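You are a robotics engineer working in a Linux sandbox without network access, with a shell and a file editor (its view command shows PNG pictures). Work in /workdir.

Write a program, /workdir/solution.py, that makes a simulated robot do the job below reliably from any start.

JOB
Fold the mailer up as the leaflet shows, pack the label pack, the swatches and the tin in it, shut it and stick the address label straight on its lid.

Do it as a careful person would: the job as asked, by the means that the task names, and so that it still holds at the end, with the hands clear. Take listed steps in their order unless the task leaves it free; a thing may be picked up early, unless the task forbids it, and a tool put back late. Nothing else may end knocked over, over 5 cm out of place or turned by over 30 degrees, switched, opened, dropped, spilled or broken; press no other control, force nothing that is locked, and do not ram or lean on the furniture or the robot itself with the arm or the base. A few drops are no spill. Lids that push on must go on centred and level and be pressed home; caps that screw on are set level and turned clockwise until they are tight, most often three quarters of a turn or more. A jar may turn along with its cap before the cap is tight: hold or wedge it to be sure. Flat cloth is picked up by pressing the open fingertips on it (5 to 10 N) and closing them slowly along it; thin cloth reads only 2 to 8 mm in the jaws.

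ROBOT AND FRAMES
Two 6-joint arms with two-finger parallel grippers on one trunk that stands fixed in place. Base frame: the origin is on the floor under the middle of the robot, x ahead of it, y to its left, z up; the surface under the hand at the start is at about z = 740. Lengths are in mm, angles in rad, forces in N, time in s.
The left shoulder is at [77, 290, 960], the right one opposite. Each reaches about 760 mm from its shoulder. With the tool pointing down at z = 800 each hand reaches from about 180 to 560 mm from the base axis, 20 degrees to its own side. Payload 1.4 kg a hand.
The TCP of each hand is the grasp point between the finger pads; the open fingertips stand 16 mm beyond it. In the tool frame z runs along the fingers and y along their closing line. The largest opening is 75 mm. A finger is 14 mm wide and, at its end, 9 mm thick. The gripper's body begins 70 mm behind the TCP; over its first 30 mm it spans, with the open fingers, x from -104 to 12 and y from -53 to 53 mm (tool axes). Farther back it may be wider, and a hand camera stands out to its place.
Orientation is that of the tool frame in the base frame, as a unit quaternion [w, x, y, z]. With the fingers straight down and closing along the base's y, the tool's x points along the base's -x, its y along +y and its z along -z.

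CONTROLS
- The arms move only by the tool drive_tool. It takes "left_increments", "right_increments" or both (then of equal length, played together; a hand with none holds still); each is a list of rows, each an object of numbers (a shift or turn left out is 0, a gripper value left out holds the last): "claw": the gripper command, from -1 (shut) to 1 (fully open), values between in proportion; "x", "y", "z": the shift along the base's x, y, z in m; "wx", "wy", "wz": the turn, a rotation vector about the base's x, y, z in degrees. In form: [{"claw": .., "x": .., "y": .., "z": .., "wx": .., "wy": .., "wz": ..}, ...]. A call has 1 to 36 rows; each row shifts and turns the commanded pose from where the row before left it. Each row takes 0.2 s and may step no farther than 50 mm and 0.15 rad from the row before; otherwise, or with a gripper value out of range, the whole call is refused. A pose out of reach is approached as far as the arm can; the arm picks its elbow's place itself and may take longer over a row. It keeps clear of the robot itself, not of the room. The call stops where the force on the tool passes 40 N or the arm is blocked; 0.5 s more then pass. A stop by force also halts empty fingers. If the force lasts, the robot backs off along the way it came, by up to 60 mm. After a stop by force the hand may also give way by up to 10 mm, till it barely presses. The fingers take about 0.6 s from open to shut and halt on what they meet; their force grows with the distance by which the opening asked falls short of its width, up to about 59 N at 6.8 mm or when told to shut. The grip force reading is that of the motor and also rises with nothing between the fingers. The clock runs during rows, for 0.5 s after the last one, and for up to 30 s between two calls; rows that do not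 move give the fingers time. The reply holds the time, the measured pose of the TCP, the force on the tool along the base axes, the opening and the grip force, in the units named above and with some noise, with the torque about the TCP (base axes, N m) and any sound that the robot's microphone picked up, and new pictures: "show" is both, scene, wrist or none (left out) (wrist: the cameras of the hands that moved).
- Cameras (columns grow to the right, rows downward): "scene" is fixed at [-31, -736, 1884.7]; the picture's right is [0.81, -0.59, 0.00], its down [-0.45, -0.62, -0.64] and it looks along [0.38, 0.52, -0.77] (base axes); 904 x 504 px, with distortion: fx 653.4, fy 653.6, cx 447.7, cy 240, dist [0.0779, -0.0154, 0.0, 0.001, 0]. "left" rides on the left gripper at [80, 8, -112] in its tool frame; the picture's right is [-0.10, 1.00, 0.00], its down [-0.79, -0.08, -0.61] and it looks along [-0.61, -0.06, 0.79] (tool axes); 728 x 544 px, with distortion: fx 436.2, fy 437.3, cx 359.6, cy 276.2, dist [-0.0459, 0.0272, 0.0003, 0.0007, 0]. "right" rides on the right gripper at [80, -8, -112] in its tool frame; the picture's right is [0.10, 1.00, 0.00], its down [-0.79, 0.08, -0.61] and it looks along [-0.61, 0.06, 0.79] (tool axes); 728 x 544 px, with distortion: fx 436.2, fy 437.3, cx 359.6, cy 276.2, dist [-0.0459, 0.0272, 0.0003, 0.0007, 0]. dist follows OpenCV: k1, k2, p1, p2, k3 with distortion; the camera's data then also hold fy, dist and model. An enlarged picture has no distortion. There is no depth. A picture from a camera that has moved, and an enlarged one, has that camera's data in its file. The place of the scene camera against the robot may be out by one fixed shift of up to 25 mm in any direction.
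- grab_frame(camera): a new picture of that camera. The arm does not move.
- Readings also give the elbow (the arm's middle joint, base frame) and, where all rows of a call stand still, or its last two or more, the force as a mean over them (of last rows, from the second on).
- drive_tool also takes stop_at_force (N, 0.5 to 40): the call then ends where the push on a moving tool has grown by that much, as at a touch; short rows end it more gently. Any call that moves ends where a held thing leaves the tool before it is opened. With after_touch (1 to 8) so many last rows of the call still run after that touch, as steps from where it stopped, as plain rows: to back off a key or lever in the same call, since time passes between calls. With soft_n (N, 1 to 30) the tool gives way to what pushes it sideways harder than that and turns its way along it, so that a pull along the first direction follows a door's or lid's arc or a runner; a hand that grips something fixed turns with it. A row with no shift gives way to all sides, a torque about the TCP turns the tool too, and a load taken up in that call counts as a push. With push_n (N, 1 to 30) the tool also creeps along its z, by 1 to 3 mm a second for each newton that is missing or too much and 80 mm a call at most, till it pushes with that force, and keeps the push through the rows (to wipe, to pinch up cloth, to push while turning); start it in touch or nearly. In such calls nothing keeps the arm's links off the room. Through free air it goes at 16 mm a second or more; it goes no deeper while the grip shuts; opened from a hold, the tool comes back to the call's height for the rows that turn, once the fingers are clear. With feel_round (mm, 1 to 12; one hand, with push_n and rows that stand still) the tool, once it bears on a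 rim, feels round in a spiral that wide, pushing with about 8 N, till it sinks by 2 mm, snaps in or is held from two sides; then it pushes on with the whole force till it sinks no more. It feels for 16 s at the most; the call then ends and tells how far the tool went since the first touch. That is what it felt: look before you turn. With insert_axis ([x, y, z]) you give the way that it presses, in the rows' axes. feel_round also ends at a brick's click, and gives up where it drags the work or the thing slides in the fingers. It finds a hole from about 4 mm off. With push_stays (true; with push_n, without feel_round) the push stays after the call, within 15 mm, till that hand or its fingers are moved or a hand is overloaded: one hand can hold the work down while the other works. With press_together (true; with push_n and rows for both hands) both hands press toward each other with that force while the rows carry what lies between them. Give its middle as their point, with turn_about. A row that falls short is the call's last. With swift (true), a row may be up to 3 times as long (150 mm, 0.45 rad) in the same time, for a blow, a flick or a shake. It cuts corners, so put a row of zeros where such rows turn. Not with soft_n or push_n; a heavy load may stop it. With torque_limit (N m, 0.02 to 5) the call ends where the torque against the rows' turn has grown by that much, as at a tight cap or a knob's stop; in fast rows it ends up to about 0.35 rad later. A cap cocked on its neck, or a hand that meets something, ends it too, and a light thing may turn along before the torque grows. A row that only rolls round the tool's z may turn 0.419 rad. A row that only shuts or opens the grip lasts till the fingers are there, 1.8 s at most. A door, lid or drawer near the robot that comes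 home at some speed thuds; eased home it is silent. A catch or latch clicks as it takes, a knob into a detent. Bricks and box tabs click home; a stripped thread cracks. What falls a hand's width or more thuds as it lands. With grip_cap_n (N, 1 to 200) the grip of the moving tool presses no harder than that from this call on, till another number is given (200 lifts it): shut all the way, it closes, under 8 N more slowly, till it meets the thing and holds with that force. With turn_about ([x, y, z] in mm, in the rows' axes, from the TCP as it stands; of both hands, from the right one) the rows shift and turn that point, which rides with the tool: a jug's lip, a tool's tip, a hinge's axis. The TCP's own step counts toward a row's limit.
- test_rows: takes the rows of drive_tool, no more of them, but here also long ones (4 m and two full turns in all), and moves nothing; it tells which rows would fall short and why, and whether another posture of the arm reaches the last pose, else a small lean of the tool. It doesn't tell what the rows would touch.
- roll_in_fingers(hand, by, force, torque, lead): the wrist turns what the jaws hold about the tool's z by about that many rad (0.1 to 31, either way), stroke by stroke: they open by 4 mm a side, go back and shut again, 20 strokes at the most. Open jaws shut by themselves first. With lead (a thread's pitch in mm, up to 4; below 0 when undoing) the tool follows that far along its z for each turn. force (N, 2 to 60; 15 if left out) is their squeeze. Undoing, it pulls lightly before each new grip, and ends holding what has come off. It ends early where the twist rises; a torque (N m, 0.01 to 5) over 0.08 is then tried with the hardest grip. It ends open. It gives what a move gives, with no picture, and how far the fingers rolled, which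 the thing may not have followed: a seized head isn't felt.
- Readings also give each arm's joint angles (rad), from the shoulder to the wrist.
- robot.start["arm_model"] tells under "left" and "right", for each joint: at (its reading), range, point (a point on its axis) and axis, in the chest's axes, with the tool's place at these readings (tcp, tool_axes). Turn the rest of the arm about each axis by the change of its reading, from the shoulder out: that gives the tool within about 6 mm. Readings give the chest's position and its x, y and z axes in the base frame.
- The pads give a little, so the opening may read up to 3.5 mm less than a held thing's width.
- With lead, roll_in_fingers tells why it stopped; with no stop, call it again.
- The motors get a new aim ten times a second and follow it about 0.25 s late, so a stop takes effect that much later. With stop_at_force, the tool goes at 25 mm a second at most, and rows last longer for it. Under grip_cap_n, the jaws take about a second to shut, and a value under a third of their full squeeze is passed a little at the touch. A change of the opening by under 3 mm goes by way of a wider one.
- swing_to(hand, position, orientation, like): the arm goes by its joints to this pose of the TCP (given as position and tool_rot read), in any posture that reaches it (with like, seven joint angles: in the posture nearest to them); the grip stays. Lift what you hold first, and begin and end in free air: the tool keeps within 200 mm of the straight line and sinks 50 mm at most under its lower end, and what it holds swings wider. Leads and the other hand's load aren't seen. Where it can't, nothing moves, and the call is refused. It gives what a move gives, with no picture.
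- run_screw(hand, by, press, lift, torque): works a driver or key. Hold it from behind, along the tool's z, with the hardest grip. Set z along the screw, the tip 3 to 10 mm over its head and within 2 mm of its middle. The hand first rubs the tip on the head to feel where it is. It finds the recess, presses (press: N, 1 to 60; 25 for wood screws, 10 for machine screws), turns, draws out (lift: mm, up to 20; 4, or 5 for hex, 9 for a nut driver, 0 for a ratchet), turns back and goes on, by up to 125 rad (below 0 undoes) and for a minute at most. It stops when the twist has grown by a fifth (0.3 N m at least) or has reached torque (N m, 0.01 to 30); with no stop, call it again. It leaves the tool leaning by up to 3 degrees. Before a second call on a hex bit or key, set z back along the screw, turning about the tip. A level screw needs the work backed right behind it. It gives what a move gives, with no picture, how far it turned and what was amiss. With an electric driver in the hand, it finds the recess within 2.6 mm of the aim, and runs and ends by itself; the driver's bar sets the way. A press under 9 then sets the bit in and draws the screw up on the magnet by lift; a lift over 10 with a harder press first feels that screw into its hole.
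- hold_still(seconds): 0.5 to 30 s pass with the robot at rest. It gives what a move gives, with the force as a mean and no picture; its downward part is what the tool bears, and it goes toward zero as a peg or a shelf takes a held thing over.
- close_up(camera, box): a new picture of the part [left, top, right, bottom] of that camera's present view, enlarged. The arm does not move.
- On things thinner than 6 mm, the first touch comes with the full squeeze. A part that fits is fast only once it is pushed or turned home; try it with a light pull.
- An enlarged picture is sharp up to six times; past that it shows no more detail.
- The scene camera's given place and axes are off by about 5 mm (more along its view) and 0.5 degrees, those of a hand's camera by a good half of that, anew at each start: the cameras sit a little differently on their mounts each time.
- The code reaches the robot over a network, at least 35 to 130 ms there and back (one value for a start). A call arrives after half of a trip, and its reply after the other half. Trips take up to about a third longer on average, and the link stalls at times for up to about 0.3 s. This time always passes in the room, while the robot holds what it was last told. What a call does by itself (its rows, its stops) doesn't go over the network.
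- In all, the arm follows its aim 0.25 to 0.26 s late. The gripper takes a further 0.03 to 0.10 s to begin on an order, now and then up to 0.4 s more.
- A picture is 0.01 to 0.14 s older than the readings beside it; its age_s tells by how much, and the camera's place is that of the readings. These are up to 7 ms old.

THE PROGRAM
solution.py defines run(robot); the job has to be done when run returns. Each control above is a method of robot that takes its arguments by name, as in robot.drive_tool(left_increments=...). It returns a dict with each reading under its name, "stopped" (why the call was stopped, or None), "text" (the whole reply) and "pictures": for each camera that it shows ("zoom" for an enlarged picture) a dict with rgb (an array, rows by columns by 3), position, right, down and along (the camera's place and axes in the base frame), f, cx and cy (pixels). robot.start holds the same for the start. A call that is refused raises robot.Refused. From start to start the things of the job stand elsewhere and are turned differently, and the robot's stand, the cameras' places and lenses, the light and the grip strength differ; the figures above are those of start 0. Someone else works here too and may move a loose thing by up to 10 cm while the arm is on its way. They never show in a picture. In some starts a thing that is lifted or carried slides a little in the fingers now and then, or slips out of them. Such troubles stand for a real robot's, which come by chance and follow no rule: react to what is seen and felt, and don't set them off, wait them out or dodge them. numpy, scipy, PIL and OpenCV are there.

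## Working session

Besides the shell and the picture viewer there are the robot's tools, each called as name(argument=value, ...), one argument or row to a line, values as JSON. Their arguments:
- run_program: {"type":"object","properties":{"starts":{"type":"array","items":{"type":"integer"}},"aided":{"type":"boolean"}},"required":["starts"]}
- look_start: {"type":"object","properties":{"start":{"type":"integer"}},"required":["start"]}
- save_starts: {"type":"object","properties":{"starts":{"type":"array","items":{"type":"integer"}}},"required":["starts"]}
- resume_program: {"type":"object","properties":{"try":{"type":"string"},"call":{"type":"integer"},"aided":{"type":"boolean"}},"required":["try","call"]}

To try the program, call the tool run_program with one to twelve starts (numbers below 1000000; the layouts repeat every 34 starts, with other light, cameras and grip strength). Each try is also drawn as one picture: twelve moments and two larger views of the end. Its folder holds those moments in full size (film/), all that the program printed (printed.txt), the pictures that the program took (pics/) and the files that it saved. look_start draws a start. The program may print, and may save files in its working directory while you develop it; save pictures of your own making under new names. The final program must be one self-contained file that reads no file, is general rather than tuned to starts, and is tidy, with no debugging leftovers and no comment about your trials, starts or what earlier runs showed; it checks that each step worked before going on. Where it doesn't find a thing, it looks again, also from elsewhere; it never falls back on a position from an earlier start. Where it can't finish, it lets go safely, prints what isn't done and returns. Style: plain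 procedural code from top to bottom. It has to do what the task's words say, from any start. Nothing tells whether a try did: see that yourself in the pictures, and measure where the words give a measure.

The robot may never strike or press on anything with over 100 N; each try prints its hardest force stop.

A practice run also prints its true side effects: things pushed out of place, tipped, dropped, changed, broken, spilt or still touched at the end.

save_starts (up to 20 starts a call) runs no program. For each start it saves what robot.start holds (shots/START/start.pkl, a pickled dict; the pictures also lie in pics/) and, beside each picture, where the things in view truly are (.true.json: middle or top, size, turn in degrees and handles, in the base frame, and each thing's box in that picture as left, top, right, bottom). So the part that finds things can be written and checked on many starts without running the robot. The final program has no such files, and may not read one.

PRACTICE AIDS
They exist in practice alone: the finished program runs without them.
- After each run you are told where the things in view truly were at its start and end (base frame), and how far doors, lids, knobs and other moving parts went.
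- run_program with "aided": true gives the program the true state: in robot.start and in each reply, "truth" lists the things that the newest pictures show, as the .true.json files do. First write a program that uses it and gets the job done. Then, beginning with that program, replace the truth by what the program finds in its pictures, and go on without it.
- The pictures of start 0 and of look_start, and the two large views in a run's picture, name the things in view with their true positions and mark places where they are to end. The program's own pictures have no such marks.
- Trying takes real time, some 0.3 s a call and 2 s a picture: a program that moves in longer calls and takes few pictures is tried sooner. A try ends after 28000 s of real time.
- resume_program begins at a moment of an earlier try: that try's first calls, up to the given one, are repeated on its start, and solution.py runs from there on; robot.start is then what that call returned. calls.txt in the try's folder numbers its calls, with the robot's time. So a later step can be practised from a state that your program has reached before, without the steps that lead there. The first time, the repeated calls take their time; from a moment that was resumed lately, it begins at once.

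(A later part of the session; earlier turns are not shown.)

run_program(
  starts=[204,205,206,207,208,209,210,211],
)

```text
start 204: the program ran to its end; ended at 1295 s after 705 calls; force stops 1, the hardest at 40 N; side effects: none; picture: runs/103_start204/film.png
truly, at the start (base frame, mm): mailer middle [450.0, 24.0, 741.0], turned 167.0 degrees; label pack middle [448.0, 242.0, 748.0], turned 98.0 degrees; mailer inside top [449.0, 20.0, 743.0], turned 167.0 degrees; swatches middle [414.0, 346.0, 748.0], turned -128.0 degrees; tin middle [407.0, -391.0, 748.0], turned 54.0 degrees; address label middle [615.0, -348.0, 815.0], turned -60.0 degrees; mailer right front ear middle [352.0, 138.0, 741.0], turned to -0.0 degrees (shut 90.0, open 0.0); mailer lid middle [410.0, -151.0, 741.0], turned to -0.0 degrees (shut 90.0, open 0.0); mailer right lid wing middle [303.0, -127.0, 741.0], turned to 0.0 degrees (shut 90.0, open 0.0); mailer tuck flap middle [392.0, -234.0, 741.0], turned to -0.0 degrees (shut 90.0, open 0.0); mailer back wall middle [430.0, -64.0, 741.0], turned to -0.0 degrees (shut 90.0, open 0.0); mailer right outer wall middle [323.0, 53.0, 741.0], turned to -0.0 degrees (shut 90.0, open 0.0); mailer front wall middle [470.0, 112.0, 741.0], turned to 0.0 degrees (shut 90.0, open 0.0); mailer right wall top middle [289.0, 61.0, 741.0], turned to -0.0 degrees (shut 90.0, open 0.0); mailer right back ear middle [312.0, -36.0, 741.0], turned to 0.0 degrees (shut 90.0, open 0.0); mailer right inner wall middle [256.0, 68.0, 741.0], turned to -0.0 degrees (shut 90.0, open 0.0)
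truly, at the end (base frame, mm): mailer middle [406.0, -34.0, 741.0], turned -77.0 degrees; address label middle [414.0, -53.0, 804.0], turned -77.0 degrees; mailer right wall top middle [427.0, -126.0, 805.0], turned to 74.1 degrees (shut 90.0, open 0.0); mailer right outer wall middle [428.0, -129.0, 773.0], turned to 89.8 degrees (shut 90.0, open 0.0); mailer right inner wall middle [426.0, -123.0, 775.0], turned to 106.1 degrees (shut 90.0, open 0.0); mailer left wall top middle [385.0, 59.0, 805.0], turned to 79.7 degrees (shut 90.0, open 0.0); mailer left outer wall middle [384.0, 63.0, 773.0], turned to 89.6 degrees (shut 90.0, open 0.0); mailer left inner wall middle [385.0, 56.0, 775.0], turned to 99.5 degrees (shut 90.0, open 0.0); mailer front wall middle [348.0, -47.0, 773.0], turned to 88.8 degrees (shut 90.0, open 0.0); mailer tuck flap middle [353.0, -46.0, 772.0], turned to 92.3 degrees (shut 90.0, open 0.0); mailer lid middle [406.0, -33.0, 802.0], turned to 91.1 degrees (shut 90.0, open 0.0); mailer back wall middle [463.0, -21.0, 773.0], turned to 91.2 degrees (shut 90.0, open 0.0); label feeder middle [641.0, -333.0, 777.0], turned -60.0 degrees
truly, parts that move: mailer right front ear turns from 90 (shut) to 0 (open) degrees: -0 at the start, -61.9 to 172 on the way, 89.6 at the end; mailer lid turns from 90 (shut) to 0 (open) degrees: -0 at the start, -9.5 to 98.4 on the way, 91.1 at the end; mailer right lid wing turns from 90 (shut) to 0 (open) degrees: 0 at the start, -3.3 to 89.8 on the way, 87.9 at the end; mailer tuck flap turns from 90 (shut) to 0 (open) degrees: -0 at the start, -0 to 159.7 on the way, 92.3 at the end; mailer back wall turns from 90 (shut) to 0 (open) degrees: -0 at the start, -0.1 to 92.3 on the way, 91.2 at the end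; mailer right outer wall turns from 90 (shut) to 0 (open) degrees: -0 at the start, -0.2 to 90.6 on the way, 89.8 at the end; mailer front wall turns from 90 (shut) to 0 (open) degrees: 0 at the start, 0 to 156.2 on the way, 88.8 at the end; mailer right wall top turns from 90 (shut) to 0 (open) degrees: -0 at the start, -0 to 84.8 on the way, 74.1 at the end
The mailer is folded, packed, shut and labelled.

start 205: the program ran to its end; ended at 1190 s after 684 calls; force stops 0; side effects: none; picture: runs/103_start205/film.png
truly, at the start (base frame, mm): mailer middle [365.0, -107.0, 741.0], turned -114.0 degrees; label pack middle [576.0, 150.0, 748.0], turned 25.0 degrees; mailer inside top [369.0, -109.0, 743.0], turned -114.0 degrees; swatches middle [352.0, 240.0, 748.0], turned -102.0 degrees; tin middle [427.0, -458.0, 748.0], turned 49.0 degrees; address label middle [593.0, -404.0, 815.0], turned -112.0 degrees; mailer right wall top middle [298.0, -257.0, 741.0], turned to 0.0 degrees (shut 90.0, open 0.0); mailer right outer wall middle [312.0, -226.0, 741.0], turned to -0.0 degrees (shut 90.0, open 0.0); mailer right inner wall middle [283.0, -289.0, 741.0], turned to 0.0 degrees (shut 90.0, open 0.0); mailer left front ear middle [334.0, 40.0, 741.0], turned to -0.0 degrees (shut 90.0, open 0.0); mailer right back ear middle [397.0, -254.0, 741.0], turned to 0.0 degrees (shut 90.0, open 0.0); mailer right front ear middle [234.0, -181.0, 741.0], turned to -0.0 degrees (shut 90.0, open 0.0); mailer front wall middle [283.0, -70.0, 741.0], turned to 0.0 degrees (shut 90.0, open 0.0); mailer left outer wall middle [419.0, 11.0, 741.0], turned to -0.0 degrees (shut 90.0, open 0.0); mailer left wall top middle [433.0, 43.0, 741.0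], turned to 0.0 degrees (shut 90.0, open 0.0); mailer back wall middle [448.0, -145.0, 741.0], turned to -0.0 degrees (shut 90.0, open 0.0)
truly, at the end (base frame, mm): mailer middle [430.0, -14.0, 741.0], turned -76.0 degrees; address label middle [437.0, -34.0, 804.0], turned -76.0 degrees; mailer right wall top middle [453.0, -107.0, 805.0], turned to 76.3 degrees (shut 90.0, open 0.0); mailer left wall top middle [407.0, 78.0, 805.0], turned to 79.5 degrees (shut 90.0, open 0.0); mailer right outer wall middle [454.0, -110.0, 773.0], turned to 89.8 degrees (shut 90.0, open 0.0); mailer right inner wall middle [452.0, -103.0, 775.0], turned to 103.9 degrees (shut 90.0, open 0.0); mailer left outer wall middle [406.0, 81.0, 773.0], turned to 89.6 degrees (shut 90.0, open 0.0); mailer left inner wall middle [408.0, 74.0, 775.0], turned to 99.8 degrees (shut 90.0, open 0.0); mailer front wall middle [372.0, -29.0, 773.0], turned to 89.5 degrees (shut 90.0, open 0.0); mailer tuck flap middle [376.0, -28.0, 772.0], turned to 87.2 degrees (shut 90.0, open 0.0); mailer lid middle [431.0, -14.0, 802.0], turned to 92.3 degrees (shut 90.0, open 0.0); label feeder middle [621.0, -416.0, 777.0], turned -112.0 degrees; mailer back wall middle [487.0, 0.0, 773.0], turned to 90.0 degrees (shut 90.0, open 0.0); leaflet middle [771.0, 250.0, 873.0], turned -90.0 degrees
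truly, parts that move: mailer right wall top turns from 90 (shut) to 0 (open) degrees: 0 at the start, 0 to 82.5 on the way, 76.3 at the end; mailer right outer wall turns from 90 (shut) to 0 (open) degrees: -0 at the start, -0.1 to 90.5 on the way, 89.8 at the end; mailer right inner wall turns from 90 (shut) to 0 (open) degrees: 0 at the start, -0.3 to 132.5 on the way, 103.9 at the end; mailer left front ear turns from 90 (shut) to 0 (open) degrees: -0 at the start, -53.5 to 168.4 on the way, 89.5 at the end; mailer right back ear turns from 90 (shut) to 0 (open) degrees: 0 at the start, 0 to 172 on the way, 89.5 at the end; mailer right front ear turns from 90 (shut) to 0 (open) degrees: -0 at the start, -59.9 to 171.4 on the way, 89.5 at the end; mailer front wall turns from 90 (shut) to 0 (open) degrees: 0 at the start, 0 to 155.4 on the way, 89.5 at the end; mailer left outer wall turns from 90 (shut) to 0 (open) degrees: -0 at the start, -0.2 to 90.5 on the way, 89.6 at the end
The mailer is folded, packed, shut and labelled.

start 206: the program ran to its end; ended at 1277 s after 730 calls; force stops 0; side effects: none; picture: runs/103_start206/film.png
truly, at the start (base frame, mm): mailer middle [387.0, -35.0, 741.0], turned -2.0 degrees; label pack middle [337.0, 428.0, 748.0], turned -141.0 degrees; mailer inside top [387.0, -31.0, 743.0], turned -2.0 degrees; swatches middle [264.0, 316.0, 748.0], turned -52.0 degrees; tin middle [347.0, -352.0, 748.0], turned -81.0 degrees; address label middle [499.0, -375.0, 815.0], turned -55.0 degrees; mailer left lid wing middle [285.0, 150.0, 741.0], turned to 0.0 degrees (shut 90.0, open 0.0); mailer front wall middle [383.0, -125.0, 741.0], turned to 0.0 degrees (shut 90.0, open 0.0); mailer left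 back ear middle [270.0, 59.0, 741.0], turned to 0.0 degrees (shut 90.0, open 0.0); mailer lid middle [395.0, 144.0, 741.0], turned to -0.0 degrees (shut 90.0, open 0.0); mailer back wall middle [391.0, 56.0, 741.0], turned to -0.0 degrees (shut 90.0, open 0.0); mailer left front ear middle [262.0, -119.0, 741.0], turned to -0.0 degrees (shut 90.0, open 0.0); mailer left outer wall middle [257.0, -29.0, 741.0], turned to -0.0 degrees (shut 90.0, open 0.0); mailer tuck flap middle [398.0, 230.0, 741.0], turned to -0.0 degrees (shut 90.0, open 0.0); mailer right front ear middle [504.0, -129.0, 741.0], turned to -0.0 degrees (shut 90.0, open 0.0); mailer left wall top middle [222.0, -28.0, 741.0], turned to -0.0 degrees (shut 90.0, open 0.0)
truly, at the end (base frame, mm): mailer middle [443.0, -14.0, 741.0], turned -75.0 degrees; address label middle [447.0, -34.0, 804.0], turned -75.0 degrees; label feeder middle [524.0, -357.0, 777.0], turned -55.0 degrees; mailer right wall top middle [468.0, -105.0, 805.0], turned to 74.5 degrees (shut 90.0, open 0.0); mailer right front ear middle [435.0, -115.0, 773.0], turned to 89.5 degrees (shut 90.0, open 0.0); mailer left wall top middle [418.0, 78.0, 805.0], turned to 76.2 degrees (shut 90.0, open 0.0); mailer right outer wall middle [469.0, -109.0, 773.0], turned to 89.8 degrees (shut 90.0, open 0.0); mailer right inner wall middle [467.0, -102.0, 775.0], turned to 105.3 degrees (shut 90.0, open 0.0); mailer left outer wall middle [417.0, 81.0, 773.0], turned to 89.7 degrees (shut 90.0, open 0.0); mailer left front ear middle [385.0, 69.0, 773.0], turned to 89.5 degrees (shut 90.0, open 0.0); mailer left inner wall middle [419.0, 75.0, 775.0], turned to 103.3 degrees (shut 90.0, open 0.0); mailer front wall middle [385.0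, -30.0, 773.0], turned to 86.8 degrees (shut 90.0, open 0.0); mailer tuck flap middle [393.0, -27.0, 772.0], turned to 94.2 degrees (shut 90.0, open 0.0); mailer lid middle [445.0, -13.0, 802.0], turned to 93.1 degrees (shut 90.0, open 0.0); leaflet middle [690.0, 317.0, 873.0], turned -75.0 degrees; mailer back wall middle [500.0, 2.0, 773.0], turned to 89.3 degrees (shut 90.0, open 0.0)
truly, parts that move: mailer left lid wing turns from 90 (shut) to 0 (open) degrees: 0 at the start, -3.3 to 89.9 on the way, 88.7 at the end; mailer front wall turns from 90 (shut) to 0 (open) degrees: 0 at the start, 0 to 155.9 on the way, 86.8 at the end; mailer left back ear turns from 90 (shut) to 0 (open) degrees: 0 at the start, 0 to 172 on the way, 89.5 at the end; mailer lid turns from 90 (shut) to 0 (open) degrees: -0 at the start, -6.4 to 98.6 on the way, 93.1 at the end; mailer back wall turns from 90 (shut) to 0 (open) degrees: -0 at the start, -0.1 to 92.3 on the way, 89.3 at the end; mailer left front ear turns from 90 (shut) to 0 (open) degrees: -0 at the start, -60.5 to 172 on the way, 89.5 at the end; mailer left outer wall turns from 90 (shut) to 0 (open) degrees: -0 at the start, -0.2 to 90.5 on the way, 89.7 at the end; mailer tuck flap turns from 90 (shut) to 0 (open) degrees: -0 at the start, -0.2 to 160.1 on the way, 94.2 at the end
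The mailer is folded, packed, shut and labelled.

start 207: the program ran to its end; ended at 1241 s after 683 calls; force stops 0; side effects: none; picture: runs/103_start207/film.png
truly, at the start (base frame, mm): mailer middle [464.0, -72.0, 741.0], turned 20.0 degrees; label pack middle [337.0, 272.0, 748.0], turned -124.0 degrees; swatches middle [443.0, 329.0, 748.0], turned 133.0 degrees; tin middle [315.0, -261.0, 748.0], turned -34.0 degrees; address label middle [486.0, -433.0, 815.0], turned -78.0 degrees; mailer left front ear middle [380.0, -197.0, 741.0], turned to -0.0 degrees (shut 90.0, open 0.0); mailer left wall top middle [309.0, -128.0, 741.0], turned to 0.0 degrees (shut 90.0, open 0.0); mailer left outer wall middle [342.0, -116.0, 741.0], turned to -0.0 degrees (shut 90.0, open 0.0); mailer left inner wall middle [277.0, -140.0, 741.0], turned to 0.0 degrees (shut 90.0, open 0.0); mailer front wall middle [495.0, -157.0, 741.0], turned to 0.0 degrees (shut 90.0, open 0.0); mailer left back ear middle [319.0, -29.0, 741.0], turned to 0.0 degrees (shut 90.0, open 0.0); mailer left lid wing middle [299.0, 60.0, 741.0], turned to 0.0 degrees (shut 90.0, open 0.0); mailer tuck flap middle [373.0, 177.0, 741.0], turned to -0.0 degrees (shut 90.0, open 0.0); mailer lid middle [403.0, 97.0, 741.0], turned to -0.0 degrees (shut 90.0, open 0.0); mailer back wall middle [433.0, 13.0, 741.0], turned to -0.0 degrees (shut 90.0, open 0.0); label feeder middle [516.0, -426.0, 777.0], turned -78.0 degrees
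truly, at the end (base frame, mm): mailer middle [423.0, -22.0, 741.0], turned -75.0 degrees; address label middle [433.0, -46.0, 804.0], turned -76.0 degrees; mailer right wall top middle [448.0, -114.0, 805.0], turned to 78.0 degrees (shut 90.0, open 0.0); mailer left wall top middle [399.0, 70.0, 805.0], turned to 77.4 degrees (shut 90.0, open 0.0); mailer right outer wall middle [449.0, -117.0, 773.0], turned to 89.7 degrees (shut 90.0, open 0.0); mailer right inner wall middle [447.0, -110.0, 775.0], turned to 101.8 degrees (shut 90.0, open 0.0); mailer right lid wing middle [447.0, -106.0, 779.0], turned to 88.5 degrees (shut 90.0, open 0.0); label feeder middle [516.0, -426.0, 777.0], turned -78.0 degrees; mailer left outer wall middle [398.0, 73.0, 773.0], turned to 89.7 degrees (shut 90.0, open 0.0); mailer left inner wall middle [400.0, 67.0, 775.0], turned to 102.0 degrees (shut 90.0, open 0.0); mailer front wall middle [366.0, -37.0, 773.0], turned to 89.7 degrees (shut 90.0, open 0.0); mailer tuck flap middle [371.0, -36.0, 772.0], turned to 93.2 degrees (shut 90.0, open 0.0); mailer lid middle [424.0, -22.0, 802.0], turned to 91.5 degrees (shut 90.0, open 0.0); mailer back wall middle [480.0, -7.0, 773.0], turned to 90.9 degrees (shut 90.0, open 0.0); leaflet middle [744.0, 299.0, 873.0], turned -97.0 degrees
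truly, parts that move: mailer left front ear turns from 90 (shut) to 0 (open) degrees: -0 at the start, -64.8 to 172 on the way, 89.5 at the end; mailer left wall top turns from 90 (shut) to 0 (open) degrees: 0 at the start, -0.1 to 81.9 on the way, 77.4 at the end; mailer left outer wall turns from 90 (shut) to 0 (open) degrees: -0 at the start, -0.2 to 90.4 on the way, 89.7 at the end; mailer left inner wall turns from 90 (shut) to 0 (open) degrees: 0 at the start, 0 to 129.3 on the way, 102 at the end; mailer front wall turns from 90 (shut) to 0 (open) degrees: 0 at the start, 0 to 157.3 on the way, 89.7 at the end; mailer left back ear turns from 90 (shut) to 0 (open) degrees: 0 at the start, 0 to 172 on the way, 89.5 at the end; mailer left lid wing turns from 90 (shut) to 0 (open) degrees: 0 at the start, -3 to 89.3 on the way, 88.9 at the end; mailer tuck flap turns from 90 (shut) to 0 (open) degrees: -0 at the start, -0.3 to 159.6 on the way, 93.2 at the end
The mailer is folded, packed, shut and labelled.

start 208: the program ran to its end; ended at 1283 s after 718 calls; force stops 0; side effects: none; picture: runs/103_start208/film.png
truly, at the start (base frame, mm): mailer middle [426.0, 74.0, 741.0], turned 145.0 degrees; label pack middle [492.0, 424.0, 748.0], turned -172.0 degrees; mailer inside top [424.0, 71.0, 743.0], turned 145.0 degrees; swatches middle [351.0, 368.0, 748.0], turned -142.0 degrees; tin middle [315.0, -333.0, 748.0], turned -29.0 degrees; address label middle [476.0, -306.0, 815.0], turned -66.0 degrees; mailer right front ear middle [379.0, 217.0, 741.0], turned to -0.0 degrees (shut 90.0, open 0.0); mailer right outer wall middle [320.0, 149.0, 741.0], turned to -0.0 degrees (shut 90.0, open 0.0); mailer right wall top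 middle [291.0, 169.0, 741.0], turned to -0.0 degrees (shut 90.0, open 0.0); mailer right inner wall middle [263.0, 189.0, 741.0], turned to 0.0 degrees (shut 90.0, open 0.0); mailer front wall middle [478.0, 148.0, 741.0], turned to 0.0 degrees (shut 90.0, open 0.0); mailer lid middle [323.0, -73.0, 741.0], turned to -0.0 degrees (shut 90.0, open 0.0); mailer tuck flap middle [274.0, -142.0, 741.0], turned to -0.0 degrees (shut 90.0, open 0.0); mailer right lid wing middle [232.0, -10.0, 741.0], turned to 0.0 degrees (shut 90.0, open 0.0); mailer right back ear middle [276.0, 71.0, 741.0], turned to 0.0 degrees (shut 90.0, open 0.0); mailer back wall middle [374.0, 0.0, 741.0], turned to -0.0 degrees (shut 90.0, open 0.0)
truly, at the end (base frame, mm): mailer middle [419.0, -20.0, 741.0], turned -76.0 degrees; address label middle [422.0, -40.0, 804.0], turned -76.0 degrees; label feeder middle [503.0, -294.0, 777.0], turned -66.0 degrees; mailer right wall top middle [442.0, -112.0, 805.0], turned to 83.2 degrees (shut 90.0, open 0.0); mailer left wall top middle [396.0, 72.0, 805.0], turned to 78.5 degrees (shut 90.0, open 0.0); mailer right outer wall middle [443.0, -116.0, 773.0], turned to 89.6 degrees (shut 90.0, open 0.0); mailer right lid wing middle [440.0, -105.0, 779.0], turned to 89.0 degrees (shut 90.0, open 0.0); mailer right inner wall middle [441.0, -109.0, 774.0], turned to 96.2 degrees (shut 90.0, open 0.0); mailer left outer wall middle [395.0, 76.0, 773.0], turned to 89.7 degrees (shut 90.0, open 0.0); mailer left inner wall middle [397.0, 69.0, 775.0], turned to 101.8 degrees (shut 90.0, open 0.0); mailer front wall middle [361.0, -34.0, 773.0], turned to 89.1 degrees (shut 90.0, open 0.0); mailer tuck flap middle [365.0, -33.0, 772.0], turned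 to 90.5 degrees (shut 90.0, open 0.0); mailer lid middle [419.0, -20.0, 802.0], turned to 91.1 degrees (shut 90.0, open 0.0); mailer back wall middle [475.0, -6.0, 773.0], turned to 91.2 degrees (shut 90.0, open 0.0)
truly, parts that move: mailer right front ear turns from 90 (shut) to 0 (open) degrees: -0 at the start, -66.5 to 172 on the way, 89.5 at the end; mailer right outer wall turns from 90 (shut) to 0 (open) degrees: -0 at the start, -0.2 to 90.5 on the way, 89.6 at the end; mailer right wall top turns from 90 (shut) to 0 (open) degrees: -0 at the start, -0.4 to 88.3 on the way, 83.2 at the end; mailer right inner wall turns from 90 (shut) to 0 (open) degrees: 0 at the start, 0 to 139.4 on the way, 96.2 at the end; mailer front wall turns from 90 (shut) to 0 (open) degrees: 0 at the start, 0 to 157.9 on the way, 89.1 at the end; mailer lid turns from 90 (shut) to 0 (open) degrees: -0 at the start, -8.8 to 98 on the way, 91.1 at the end; mailer tuck flap turns from 90 (shut) to 0 (open) degrees: -0 at the start, -0.2 to 157.7 on the way, 90.5 at the end; mailer right lid wing turns from 90 (shut) to 0 (open) degrees: 0 at the start, -2.8 to 97 on the way, 89 at the end
The mailer is folded, packed, shut and labelled.

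start 209: the program ran to its end; ended at 1195 s after 696 calls; force stops 0; side effects: none; picture: runs/103_start209/film.png
truly, at the start (base frame, mm): mailer middle [421.0, 37.0, 741.0], turned -116.0 degrees; label pack middle [383.0, 343.0, 748.0], turned -179.0 degrees; mailer inside top [424.0, 35.0, 743.0], turned -116.0 degrees; swatches middle [301.0, 245.0, 748.0], turned 50.0 degrees; tin middle [462.0, -504.0, 748.0], turned -39.0 degrees; address label middle [517.0, -293.0, 815.0], turned -109.0 degrees; mailer front wall middle [339.0, 76.0, 741.0], turned to 0.0 degrees (shut 90.0, open 0.0); mailer right front ear middle [287.0, -33.0, 741.0], turned to -0.0 degrees (shut 90.0, open 0.0); mailer left front ear middle [394.0, 185.0, 741.0], turned to -0.0 degrees (shut 90.0, open 0.0); mailer right outer wall middle [364.0, -80.0, 741.0], turned to -0.0 degrees (shut 90.0, open 0.0); mailer right wall top middle [348.0, -112.0, 741.0], turned to 0.0 degrees (shut 90.0, open 0.0); mailer right inner wall middle [333.0, -142.0, 741.0], turned to 0.0 degrees (shut 90.0, open 0.0); mailer left outer wall middle [478.0, 153.0, 741.0], turned to -0.0 degrees (shut 90.0, open 0.0); mailer back wall middle [502.0, -3.0, 741.0], turned to -0.0 degrees (shut 90.0, open 0.0); mailer left wall top middle [493.0, 185.0, 741.0], turned to 0.0 degrees (shut 90.0, open 0.0); mailer right back ear middle [448.0, -111.0, 741.0], turned to 0.0 degrees (shut 90.0, open 0.0)
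truly, at the end (base frame, mm): mailer middle [412.0, -19.0, 741.0], turned -75.0 degrees; address label middle [421.0, -34.0, 804.0], turned -74.0 degrees; mailer right wall top middle [437.0, -111.0, 805.0], turned to 81.9 degrees (shut 90.0, open 0.0); mailer right front ear middle [405.0, -120.0, 772.0], turned to 89.5 degrees (shut 90.0, open 0.0); mailer right outer wall middle [438.0, -114.0, 773.0], turned to 89.6 degrees (shut 90.0, open 0.0); mailer left wall top middle [387.0, 73.0, 805.0], turned to 81.6 degrees (shut 90.0, open 0.0); mailer right inner wall middle [436.0, -107.0, 774.0], turned to 97.4 degrees (shut 90.0, open 0.0); label feeder middle [546.0, -303.0, 777.0], turned -109.0 degrees; mailer left outer wall middle [386.0, 76.0, 773.0], turned to 89.6 degrees (shut 90.0, open 0.0); mailer left back ear middle [421.0, 82.0, 774.0], turned to 89.5 degrees (shut 90.0, open 0.0); mailer left inner wall middle [388.0, 69.0, 775.0], turned to 97.7 degrees (shut 90.0, open 0.0); mailer front wall middle [355.0, -35.0, 773.0], turned to 89.3 degrees (shut 90.0, open 0.0); mailer tuck flap middle [361.0, -33.0, 772.0], turned to 81.8 degrees (shut 90.0, open 0.0); mailer lid middle [419.0, -17.0, 802.0], turned to 97.2 degrees (shut 90.0, open 0.0); mailer back wall middle [472.0, -3.0, 773.0], turned to 85.1 degrees (shut 90.0, open 0.0)
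truly, parts that move: mailer front wall turns from 90 (shut) to 0 (open) degrees: 0 at the start, 0 to 157.6 on the way, 89.3 at the end; mailer right front ear turns from 90 (shut) to 0 (open) degrees: -0 at the start, -66.1 to 172 on the way, 89.5 at the end; mailer left front ear turns from 90 (shut) to 0 (open) degrees: -0 at the start, -60.4 to 172 on the way, 89.5 at the end; mailer right outer wall turns from 90 (shut) to 0 (open) degrees: -0 at the start, -0.2 to 90.5 on the way, 89.6 at the end; mailer right wall top turns from 90 (shut) to 0 (open) degrees: 0 at the start, -0.3 to 84.7 on the way, 81.9 at the end; mailer right inner wall turns from 90 (shut) to 0 (open) degrees: 0 at the start, 0 to 130.7 on the way, 97.4 at the end; mailer left outer wall turns from 90 (shut) to 0 (open) degrees: -0 at the start, -0.2 to 90.4 on the way, 89.6 at the end; mailer back wall turns from 90 (shut) to 0 (open) degrees: -0 at the start, -0.1 to 92.3 on the way, 85.1 at the end
The mailer is folded, packed, shut and labelled.

start 210: the program ran to its end; ended at 1456 s after 797 calls; force stops 0; side effects: none; picture: runs/103_start210/film.png
truly, at the start (base frame, mm): mailer middle [507.0, 55.0, 741.0], turned 142.0 degrees; label pack middle [387.0, 394.0, 748.0], turned 154.0 degrees; mailer inside top [504.0, 52.0, 743.0], turned 142.0 degrees; swatches middle [638.0, 220.0, 748.0], turned 76.0 degrees; tin middle [346.0, -280.0, 748.0], turned 167.0 degrees; address label middle [563.0, -402.0, 815.0], turned -103.0 degrees; mailer tuck flap middle [342.0, -152.0, 741.0], turned to -0.0 degrees (shut 90.0, open 0.0); mailer lid middle [395.0, -85.0, 741.0], turned to -0.0 degrees (shut 90.0, open 0.0); mailer right lid wing middle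 [308.0, -17.0, 741.0], turned to 0.0 degrees (shut 90.0, open 0.0); mailer right back ear middle [356.0, 61.0, 741.0], turned to 0.0 degrees (shut 90.0, open 0.0); mailer right inner wall middle [351.0, 179.0, 741.0], turned to 0.0 degrees (shut 90.0, open 0.0); mailer right wall top middle [378.0, 158.0, 741.0], turned to 0.0 degrees (shut 90.0, open 0.0); mailer right outer wall middle [405.0, 136.0, 741.0], turned to -0.0 degrees (shut 90.0, open 0.0); mailer back wall middle [450.0, -16.0, 741.0], turned to -0.0 degrees (shut 90.0, open 0.0); mailer left lid wing middle [481.0, -154.0, 741.0], turned to 0.0 degrees (shut 90.0, open 0.0); mailer right front ear middle [467.0, 200.0, 741.0], turned to -0.0 degrees (shut 90.0, open 0.0)
truly, at the end (base frame, mm): mailer middle [439.0, -8.0, 741.0], turned -74.0 degrees; address label middle [448.0, -31.0, 804.0], turned -75.0 degrees; mailer right wall top middle [466.0, -99.0, 805.0], turned to 77.9 degrees (shut 90.0, open 0.0); mailer right front ear middle [434.0, -108.0, 772.0], turned to 89.5 degrees (shut 90.0, open 0.0); mailer left wall top middle [413.0, 84.0, 805.0], turned to 78.0 degrees (shut 90.0, open 0.0); mailer right outer wall middle [467.0, -102.0, 773.0], turned to 89.7 degrees (shut 90.0, open 0.0); mailer right inner wall middle [465.0, -96.0, 775.0], turned to 102.4 degrees (shut 90.0, open 0.0); mailer left outer wall middle [412.0, 87.0, 773.0], turned to 89.7 degrees (shut 90.0, open 0.0); mailer left inner wall middle [414.0, 81.0, 775.0], turned to 101.7 degrees (shut 90.0, open 0.0); mailer front wall middle [382.0, -24.0, 773.0], turned to 89.5 degrees (shut 90.0, open 0.0); mailer tuck flap middle [390.0, -22.0, 772.0], turned to 94.7 degrees (shut 90.0, open 0.0); mailer lid middle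 [441.0, -7.0, 802.0], turned to 93.2 degrees (shut 90.0, open 0.0); label feeder middle [593.0, -409.0, 777.0], turned -103.0 degrees; mailer back wall middle [496.0, 9.0, 773.0], turned to 89.2 degrees (shut 90.0, open 0.0)
truly, parts that move: mailer tuck flap turns from 90 (shut) to 0 (open) degrees: -0 at the start, -0 to 161.8 on the way, 94.7 at the end; mailer lid turns from 90 (shut) to 0 (open) degrees: -0 at the start, -6.4 to 98.2 on the way, 93.2 at the end; mailer right lid wing turns from 90 (shut) to 0 (open) degrees: 0 at the start, -2.9 to 89.6 on the way, 87.9 at the end; mailer right back ear turns from 90 (shut) to 0 (open) degrees: 0 at the start, 0 to 172 on the way, 89.6 at the end; mailer right inner wall turns from 90 (shut) to 0 (open) degrees: 0 at the start, -0.3 to 137.3 on the way, 102.4 at the end; mailer right wall top turns from 90 (shut) to 0 (open) degrees: 0 at the start, -0.9 to 83.5 on the way, 77.9 at the end; mailer right outer wall turns from 90 (shut) to 0 (open) degrees: -0 at the start, -0.1 to 90.5 on the way, 89.7 at the end; mailer back wall turns from 90 (shut) to 0 (open) degrees: -0 at the start, -0.1 to 92.3 on the way, 89.2 at the end
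Trouble: the tin is nowhere to be seen.
Trouble: the tin is nowhere to be seen.
Trouble: the tin is nowhere to be seen.
Trouble: the tin is nowhere to be seen.
Trouble: the tin is nowhere to be seen.
The mailer is folded, packed, shut and labelled.

start 211: the program ran to its end; ended at 1214 s after 682 calls; force stops 0; side effects: none; picture: runs/103_start211/film.png
truly, at the start (base frame, mm): mailer middle [362.0, -96.0, 741.0], turned -94.0 degrees; label pack middle [389.0, 230.0, 748.0], turned -74.0 degrees; mailer inside top [366.0, -96.0, 743.0], turned -94.0 degrees; swatches middle [363.0, 394.0, 748.0], turned -22.0 degrees; address label middle [540.0, -438.0, 815.0], turned -63.0 degrees; mailer right outer wall middle [353.0, -226.0, 741.0], turned to -0.0 degrees (shut 90.0, open 0.0); mailer right wall top middle [351.0, -260.0, 741.0], turned to 0.0 degrees (shut 90.0, open 0.0); mailer right front ear middle [265.0, -210.0, 741.0], turned to -0.0 degrees (shut 90.0, open 0.0); mailer right inner wall middle [348.0, -295.0, 741.0], turned to 0.0 degrees (shut 90.0, open 0.0); mailer right back ear middle [443.0, -223.0, 741.0], turned to 0.0 degrees (shut 90.0, open 0.0); mailer front wall middle [272.0, -89.0, 741.0], turned to 0.0 degrees (shut 90.0, open 0.0); mailer left front ear middle [282.0, 31.0, 741.0], turned to -0.0 degrees (shut 90.0, open 0.0); mailer back wall middle [453.0, -102.0, 741.0], turned to -0.0 degrees (shut 90.0, open 0.0); mailer left wall top middle [374.0, 69.0, 741.0], turned to 0.0 degrees (shut 90.0, open 0.0); mailer left outer wall middle [372.0, 34.0, 741.0], turned to -0.0 degrees (shut 90.0, open 0.0); mailer left inner wall middle [377.0, 103.0, 741.0], turned to 0.0 degrees (shut 90.0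, open 0.0)
truly, at the end (base frame, mm): mailer middle [418.0, -22.0, 741.0], turned -77.0 degrees; address label middle [425.0, -40.0, 804.0], turned -77.0 degrees; mailer right wall top middle [439.0, -114.0, 805.0], turned to 82.5 degrees (shut 90.0, open 0.0); mailer right front ear middle [407.0, -122.0, 772.0], turned to 89.5 degrees (shut 90.0, open 0.0); mailer left wall top middle [396.0, 71.0, 805.0], turned to 79.5 degrees (shut 90.0, open 0.0); mailer right outer wall middle [440.0, -117.0, 773.0], turned to 89.6 degrees (shut 90.0, open 0.0); mailer right inner wall middle [438.0, -111.0, 774.0], turned to 96.8 degrees (shut 90.0, open 0.0); mailer right lid wing middle [441.0, -106.0, 779.0], turned to 89.0 degrees (shut 90.0, open 0.0); mailer left outer wall middle [395.0, 74.0, 773.0], turned to 89.7 degrees (shut 90.0, open 0.0); mailer left inner wall middle [397.0, 68.0, 775.0], turned to 100.4 degrees (shut 90.0, open 0.0); leaflet middle [621.0, 331.0, 873.0], turned -93.0 degrees; mailer front wall middle [360.0, -35.0, 773.0], turned to 89.0 degrees (shut 90.0, open 0.0); mailer tuck flap middle [364.0, -34.0, 772.0], turned to 85.5 degrees (shut 90.0, open 0.0); mailer lid middle [421.0, -21.0, 802.0], turned to 93.8 degrees (shut 90.0, open 0.0); label feeder middle [567.0, -424.0, 777.0], turned -63.0 degrees; mailer back wall middle [476.0, -8.0, 773.0], turned to 88.5 degrees (shut 90.0, open 0.0)
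truly, parts that move: mailer right outer wall turns from 90 (shut) to 0 (open) degrees: -0 at the start, -1.5 to 90.5 on the way, 89.6 at the end; mailer right wall top turns from 90 (shut) to 0 (open) degrees: 0 at the start, -1 to 85.1 on the way, 82.5 at the end; mailer right front ear turns from 90 (shut) to 0 (open) degrees: -0 at the start, -59 to 171.4 on the way, 89.5 at the end; mailer right inner wall turns from 90 (shut) to 0 (open) degrees: 0 at the start, -0.1 to 130.1 on the way, 96.8 at the end; mailer right back ear turns from 90 (shut) to 0 (open) degrees: 0 at the start, 0 to 172 on the way, 89.5 at the end; mailer front wall turns from 90 (shut) to 0 (open) degrees: 0 at the start, 0 to 155.4 on the way, 89 at the end; mailer left front ear turns from 90 (shut) to 0 (open) degrees: -0 at the start, -54.8 to 171.3 on the way, 89.5 at the end; mailer back wall turns from 90 (shut) to 0 (open) degrees: -0 at the start, -0.2 to 92.3 on the way, 88.5 at the end
The mailer is folded, packed, shut and labelled.
```

```bash
cd /workdir; ls runs/103_start210/pics | grep png | tr '\n' ' '; echo; ls runs/103_start210/film; cat runs/103_start210/printed.txt; ls runs/103_start210/pics | head -5
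```

```text
000_left.png 000_right.png 000_scene.png 006_left.png 007_right.png 011_left.png 012_right.png 016_left.png 017_right.png 020_left.png 021_right.png 025_left.png 026_right.png 030_left.png 031_right.png 034_left.png 036_right.png 040_left.png 041_right.png 045_left.png 046_right.png 050_left.png 051_right.png 055_left.png 056_right.png 060_left.png 061_right.png 071_left.png 075_left.png 076_right.png 080_left.png 091_left.png 094_left.png 095_right.png 099_right.png 108_right.png 111_right.png 115_right.png 118_right.png 122_right.png 125_right.png 131_left.png 132_right.png 136_right.png 139_right.png 142_right.png 146_right.png 149_right.png 152_right.png 158_left.png 159_right.png 163_right.png 166_right.png 169_right.png 173_right.png 176_right.png 179_right.png 185_left.png 186_right.png 190_right.png 193_right.png 196_right.png 200_right.png 203_right.png 206_right.png 211_left.png 212_right.png 216_right.png 219_right.png 222_right.png 225_right.png 229_right.png 232_right.png 237_left.png 238_right.png 242_right.png 245_right.png 257_right.png 260_left.png 261_right.png 269_left.png 270_right.png 277_left.png 278_right.png 288_left.png 289_right.png 299_left.png 300_right.png 315_left.png 316_right.png 331_left.png 332_right.png 346_left.png 347_right.png 357_left.png 358_right.png 370_left.png 371_right.png 380_left.png 381_right.png 391_left.png 392_right.png 402_left.png 403_right.png 414_left.png 415_right.png 433_left.png 434_right.png 444_left.png 445_right.png 454_left.png 455_right.png 473_left.png 474_right.png 491_left.png 492_right.png 510_left.png 511_right.png 543_right.png 565_left.png 591_left.png 592_right.png 602_left.png 603_right.png 606_left.png 626_left.png 627_right.png 630_left.png 650_left.png 651_right.png 654_right.png 673_left.png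 674_right.png 697_left.png 698_right.png 710_left.png 711_right.png 721_left.png 722_right.png 740_left.png 741_right.png 755_left.png 756_right.png 766_left.png 767_right.png 770_right.png 774_right.png 795_left.png 798_left.png 820_left.png 821_right.png 824_left.png 827_left.png 830_left.png 831_right.png 843_left.png 844_right.png 847_left.png 850_left.png 853_left.png 854_right.png 
00_0s.png
01_38s.png
02_88s.png
03_134s.png
04_206s.png
05_303s.png
06_507s.png
07_698s.png
08_908s.png
09_1065s.png
10_1257s.png
11_1456s.png
Trouble: the tin is nowhere to be seen.
Trouble: the tin is nowhere to be seen.
Trouble: the tin is nowhere to be seen.
Trouble: the tin is nowhere to be seen.
Trouble: the tin is nowhere to be seen.
The mailer is folded, packed, shut and labelled.
000_left.json
000_left.png
000_right.json
000_right.png
000_scene.json
```

View /workdir/runs/103_start210/film.png

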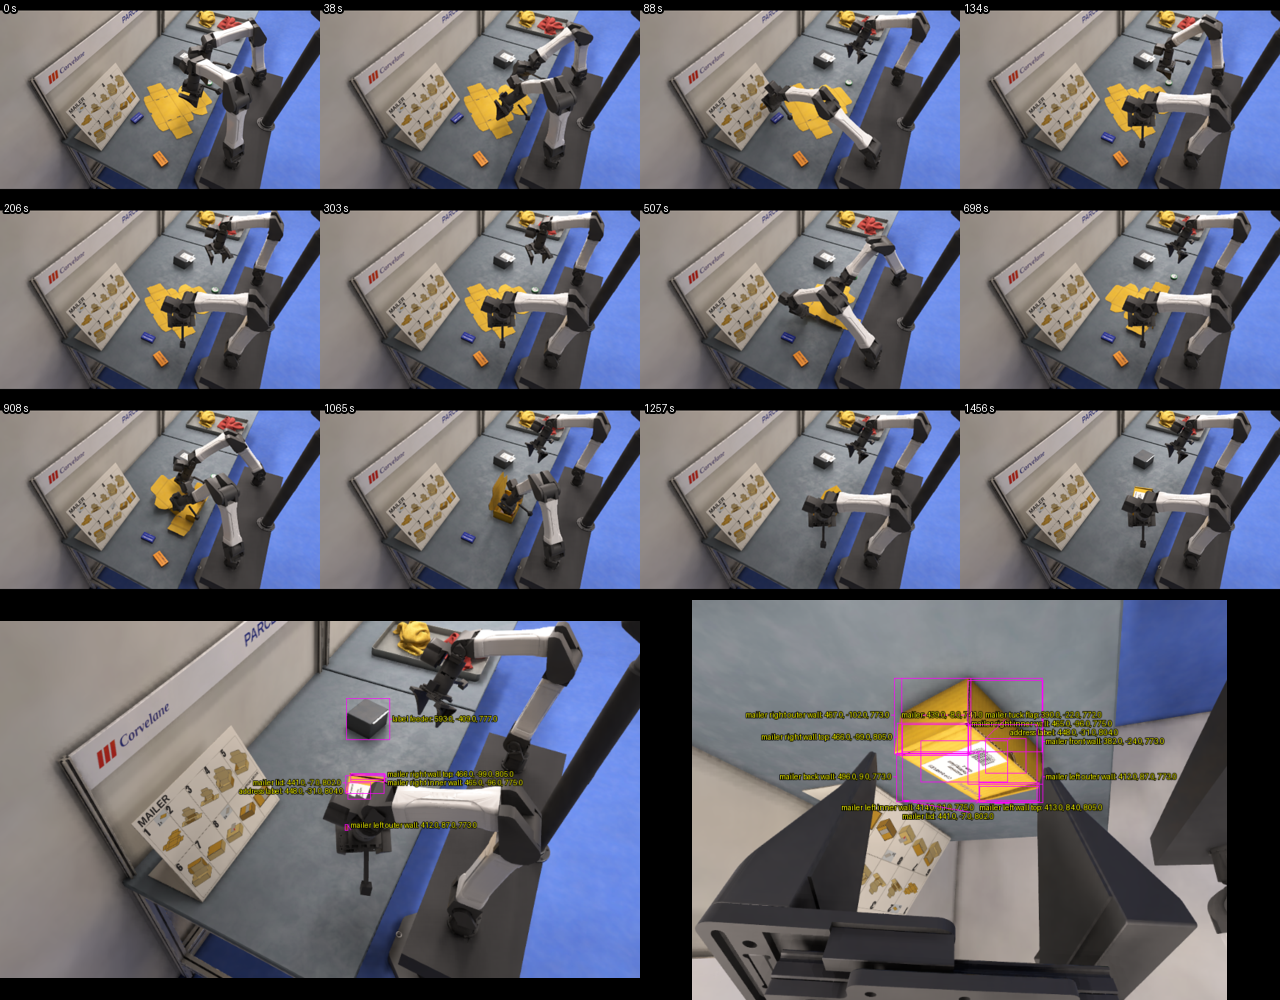

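```bash
cd /workdir; python3 - <<'E'
import cv2,numpy as np
d='runs/103_start210/pics/'
N=['099_right','108_right','111_right','115_right','118_right','122_right','136_right','163_right','216_right','242_right','245_right','257_right']
I=[]
for n in N:
    im=cv2.resize(cv2.imread(d+n+'.png'),(400,299),interpolation=cv2.INTER_AREA); cv2.putText(im,n,(4,16),0,0.55,(0,0,255),2); I.append(im)
cv2.imwrite('v/a.png',np.vstack([np.hstack(I[i:i+4]) for i in (0,4,8)]))
E
sed -n 1,111p src/b_wthings.py
```

```text
# ---------------------------------------------------------------- the loose things

LABEL_SIZE = (60.0, 105.0, 0.0)
LABEL_HEIGHT = 815.0
RING = np.array([(np.cos(angle), np.sin(angle)) for angle in np.radians(np.arange(0, 360, 10))])
THINGS = {
    "label pack": SimpleNamespace(
        corners=(CUBE + Z / 2) * (80, 45, 16), width=45, height=TABLE,
        levels=[("warm", 0.25), ("orange", 0.12)]
        + [("pale", level) for level in (-0.44, -0.41, -0.38, -0.35, -0.32, -0.27, -0.22)]),
    "swatches": SimpleNamespace(
        corners=(CUBE + Z / 2) * (75, 42, 17), width=42, height=TABLE,
        levels=[("blue", level) for level in (-0.1, 0.08, 0.2, 0.32)]),
    "tin": SimpleNamespace(
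        corners=np.array([(*spoke * 24.5, z) for spoke in RING for z in (0, 17)]), width=49, height=TABLE,
        levels=[("green", 0.05), ("green", 0.12)]),
    "address label": SimpleNamespace(
        corners=CUBE * LABEL_SIZE, width=0, height=LABEL_HEIGHT,
        levels=[("white", level) for level in (0.45, 0.55, 0.65, 0.75, 0.85, 0.93)])}


def point_on_plane(view, pixel, height):
    picture, camera = view.picture, view.camera
    ray = camera[:3, :3] @ [(pixel[0] - picture["cx"]) / picture["f"], (pixel[1] - picture["cy"]) / picture["f"], 1]
    return camera[:3, 3] + ray * (height - camera[2, 3]) / min(ray[2], -0.05)


def patches(view, levels, hidden):
    """The rims of the patches of a colour, and which of their points lie in plain view."""
    cut_off = grown(np.pad(hidden[1:-1, 1:-1], 1, constant_values=True), 3)
    for tint, level in levels:
        mask = ((view.tints[tint] > level) & ~hidden).astype(np.uint8)
        if tint == "white":
            mask = cv2.morphologyEx(mask, cv2.MORPH_CLOSE, np.ones((5, 5), np.uint8))
            mask = cv2.morphologyEx(mask, cv2.MORPH_OPEN, cv2.getStructuringElement(cv2.MORPH_ELLIPSE, (9, 9)))
        for rim in cv2.findContours(mask, cv2.RETR_LIST, cv2.CHAIN_APPROX_NONE)[0]:
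            if len(rim) > 70 and cv2.contourArea(rim, oriented=True) < 0:
                yield rim[:, 0], ~cut_off[rim[:, 0, 1], rim[:, 0, 0]]


def fit_thing(view, corners, height, rim, plain):
    """Fit a convex thing that lies level to a patch. Gives its pose and a measure of doubt in mm."""
    middle = point_on_plane(view, rim.mean(0), height + corners[:, 2].mean())
    sight = view.camera[:3, 3] - middle
    scale = np.linalg.norm(sight) / view.picture["f"]
    usable = plain[np.argmax(rim @ RING.T, 0)]
    extents = (rim @ RING.T).max(0) + 0.5

    def outline(values):
        return project(view.picture, view.camera, carry(flat(*values, height), corners))

    def misses(values):
        return ((outline(values) @ RING.T).max(0) - extents)[usable] * scale

    areas = [cv2.contourArea(cv2.convexHull(points.astype(np.float32))) for points in (rim, outline([*middle[:2], 0]))]
    if usable.mean() < 0.6 or not 0.55 < areas[0] / areas[1] < 1.5:
        return None, np.inf
    guess = min(([*middle[:2], yaw] for yaw in range(0, 180, 15)), key=lambda values: np.abs(misses(values)).sum())
    fit = least_squares(misses, guess, loss="soft_l1", max_nfev=15)
    grazing = 0.5 / np.clip(unit(sight)[2], 0.1, 0.5)
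    return flat(*fit.x, height), (np.sqrt(np.mean(fit.fun ** 2)) + scale) * grazing + 4 * (1 - usable.mean())


def mailer_in_picture(job, view):
    mask = np.zeros(view.hidden.shape, np.uint8)
    for name, panel in PANELS.items():
        corners = np.array([(x, y, z) for x, y in panel.outline for z in (0, CARD)])
        paint_hull(mask, project(view.picture, view.camera, carry(job.box @ panel_pose(name, job.angles), corners)))
    return grown(mask, 3)


def candidates(job, views, name, near=(450, 0), within=650, on_mailer=False, doubt=4.5):
    """The poses that a loose thing may have beside the mailer or on it, the likeliest first."""
    thing, found = THINGS[name], []
    height = thing.height + CARD * on_mailer
    for view in views:
        hidden = view.hidden if on_mailer else view.hidden | mailer_in_picture(job, view)
        for rim, plain in patches(view, thing.levels, hidden):
            place = point_on_plane(view, rim.mean(0), height)
            possible = place[0] < 790 and (height > TABLE + CARD or value_at(job.clearance, place) > -15)
            if possible and np.linalg.norm(place[:2] - np.asarray(near)[:2]) < within:
                found.append(fit_thing(view, thing.corners, height, rim, plain))
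    return [pose for pose, miss in sorted(found, key=lambda fit: fit[1]) if miss < doubt]


def find_thing(job, views, name, *limits):
    return next(iter(candidates(job, views, name, *limits)), None)


# ---------------------------------------------------------------- the room on the table

STEP = 4


def map_table(job, views):
    """Which cells of the floor plan show the table's colour or the card, and where its front edge is."""
    blank = np.zeros(floor_plan(STEP).shape[:2], np.uint8)
    cv2.fillPoly(blank, [plan_cell(carry(job.box, np.c_[OUTLINE, np.zeros(len(OUTLINE))]), STEP)], 1)
    around = grown(blank, 12) & ~grown(blank, 3)
    votes, floor = np.zeros((2, *blank.shape)), np.zeros((2, *blank.shape))
    for arm in job.arms:
        own = [view for view in views if view.arm is arm]
        colours = np.array([[from_above(view, view.tints[tint], STEP) for tint in ("orange", "blue")] for view in own])
        usual = np.nanmedian(colours[:, :, around], axis=(0, 2))
        change = colours - usual[:, None, None]
        votes += [(np.linalg.norm(change, axis=1) < 0.07).sum(0), np.isfinite(change[:, 0]).sum(0)]
        floor += [(change[:, 1] > 0.15).sum(0), np.isfinite(change[:, 0]).sum(0)]
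    table = cv2.medianBlur(((votes[0] > 0.3 * votes[1]) | grown(blank, 2)).astype(np.uint8), 5)
    middle = slice(*plan_cell([(0, -300), (0, 300)], STEP)[:, 0])
    rows = floor[0, :, middle].sum(1) - votes[0, :, middle].sum(1)
    return table, max(150, STEP * int(np.argmax(np.cumsum(rows[:450 // STEP])) + 1))
```

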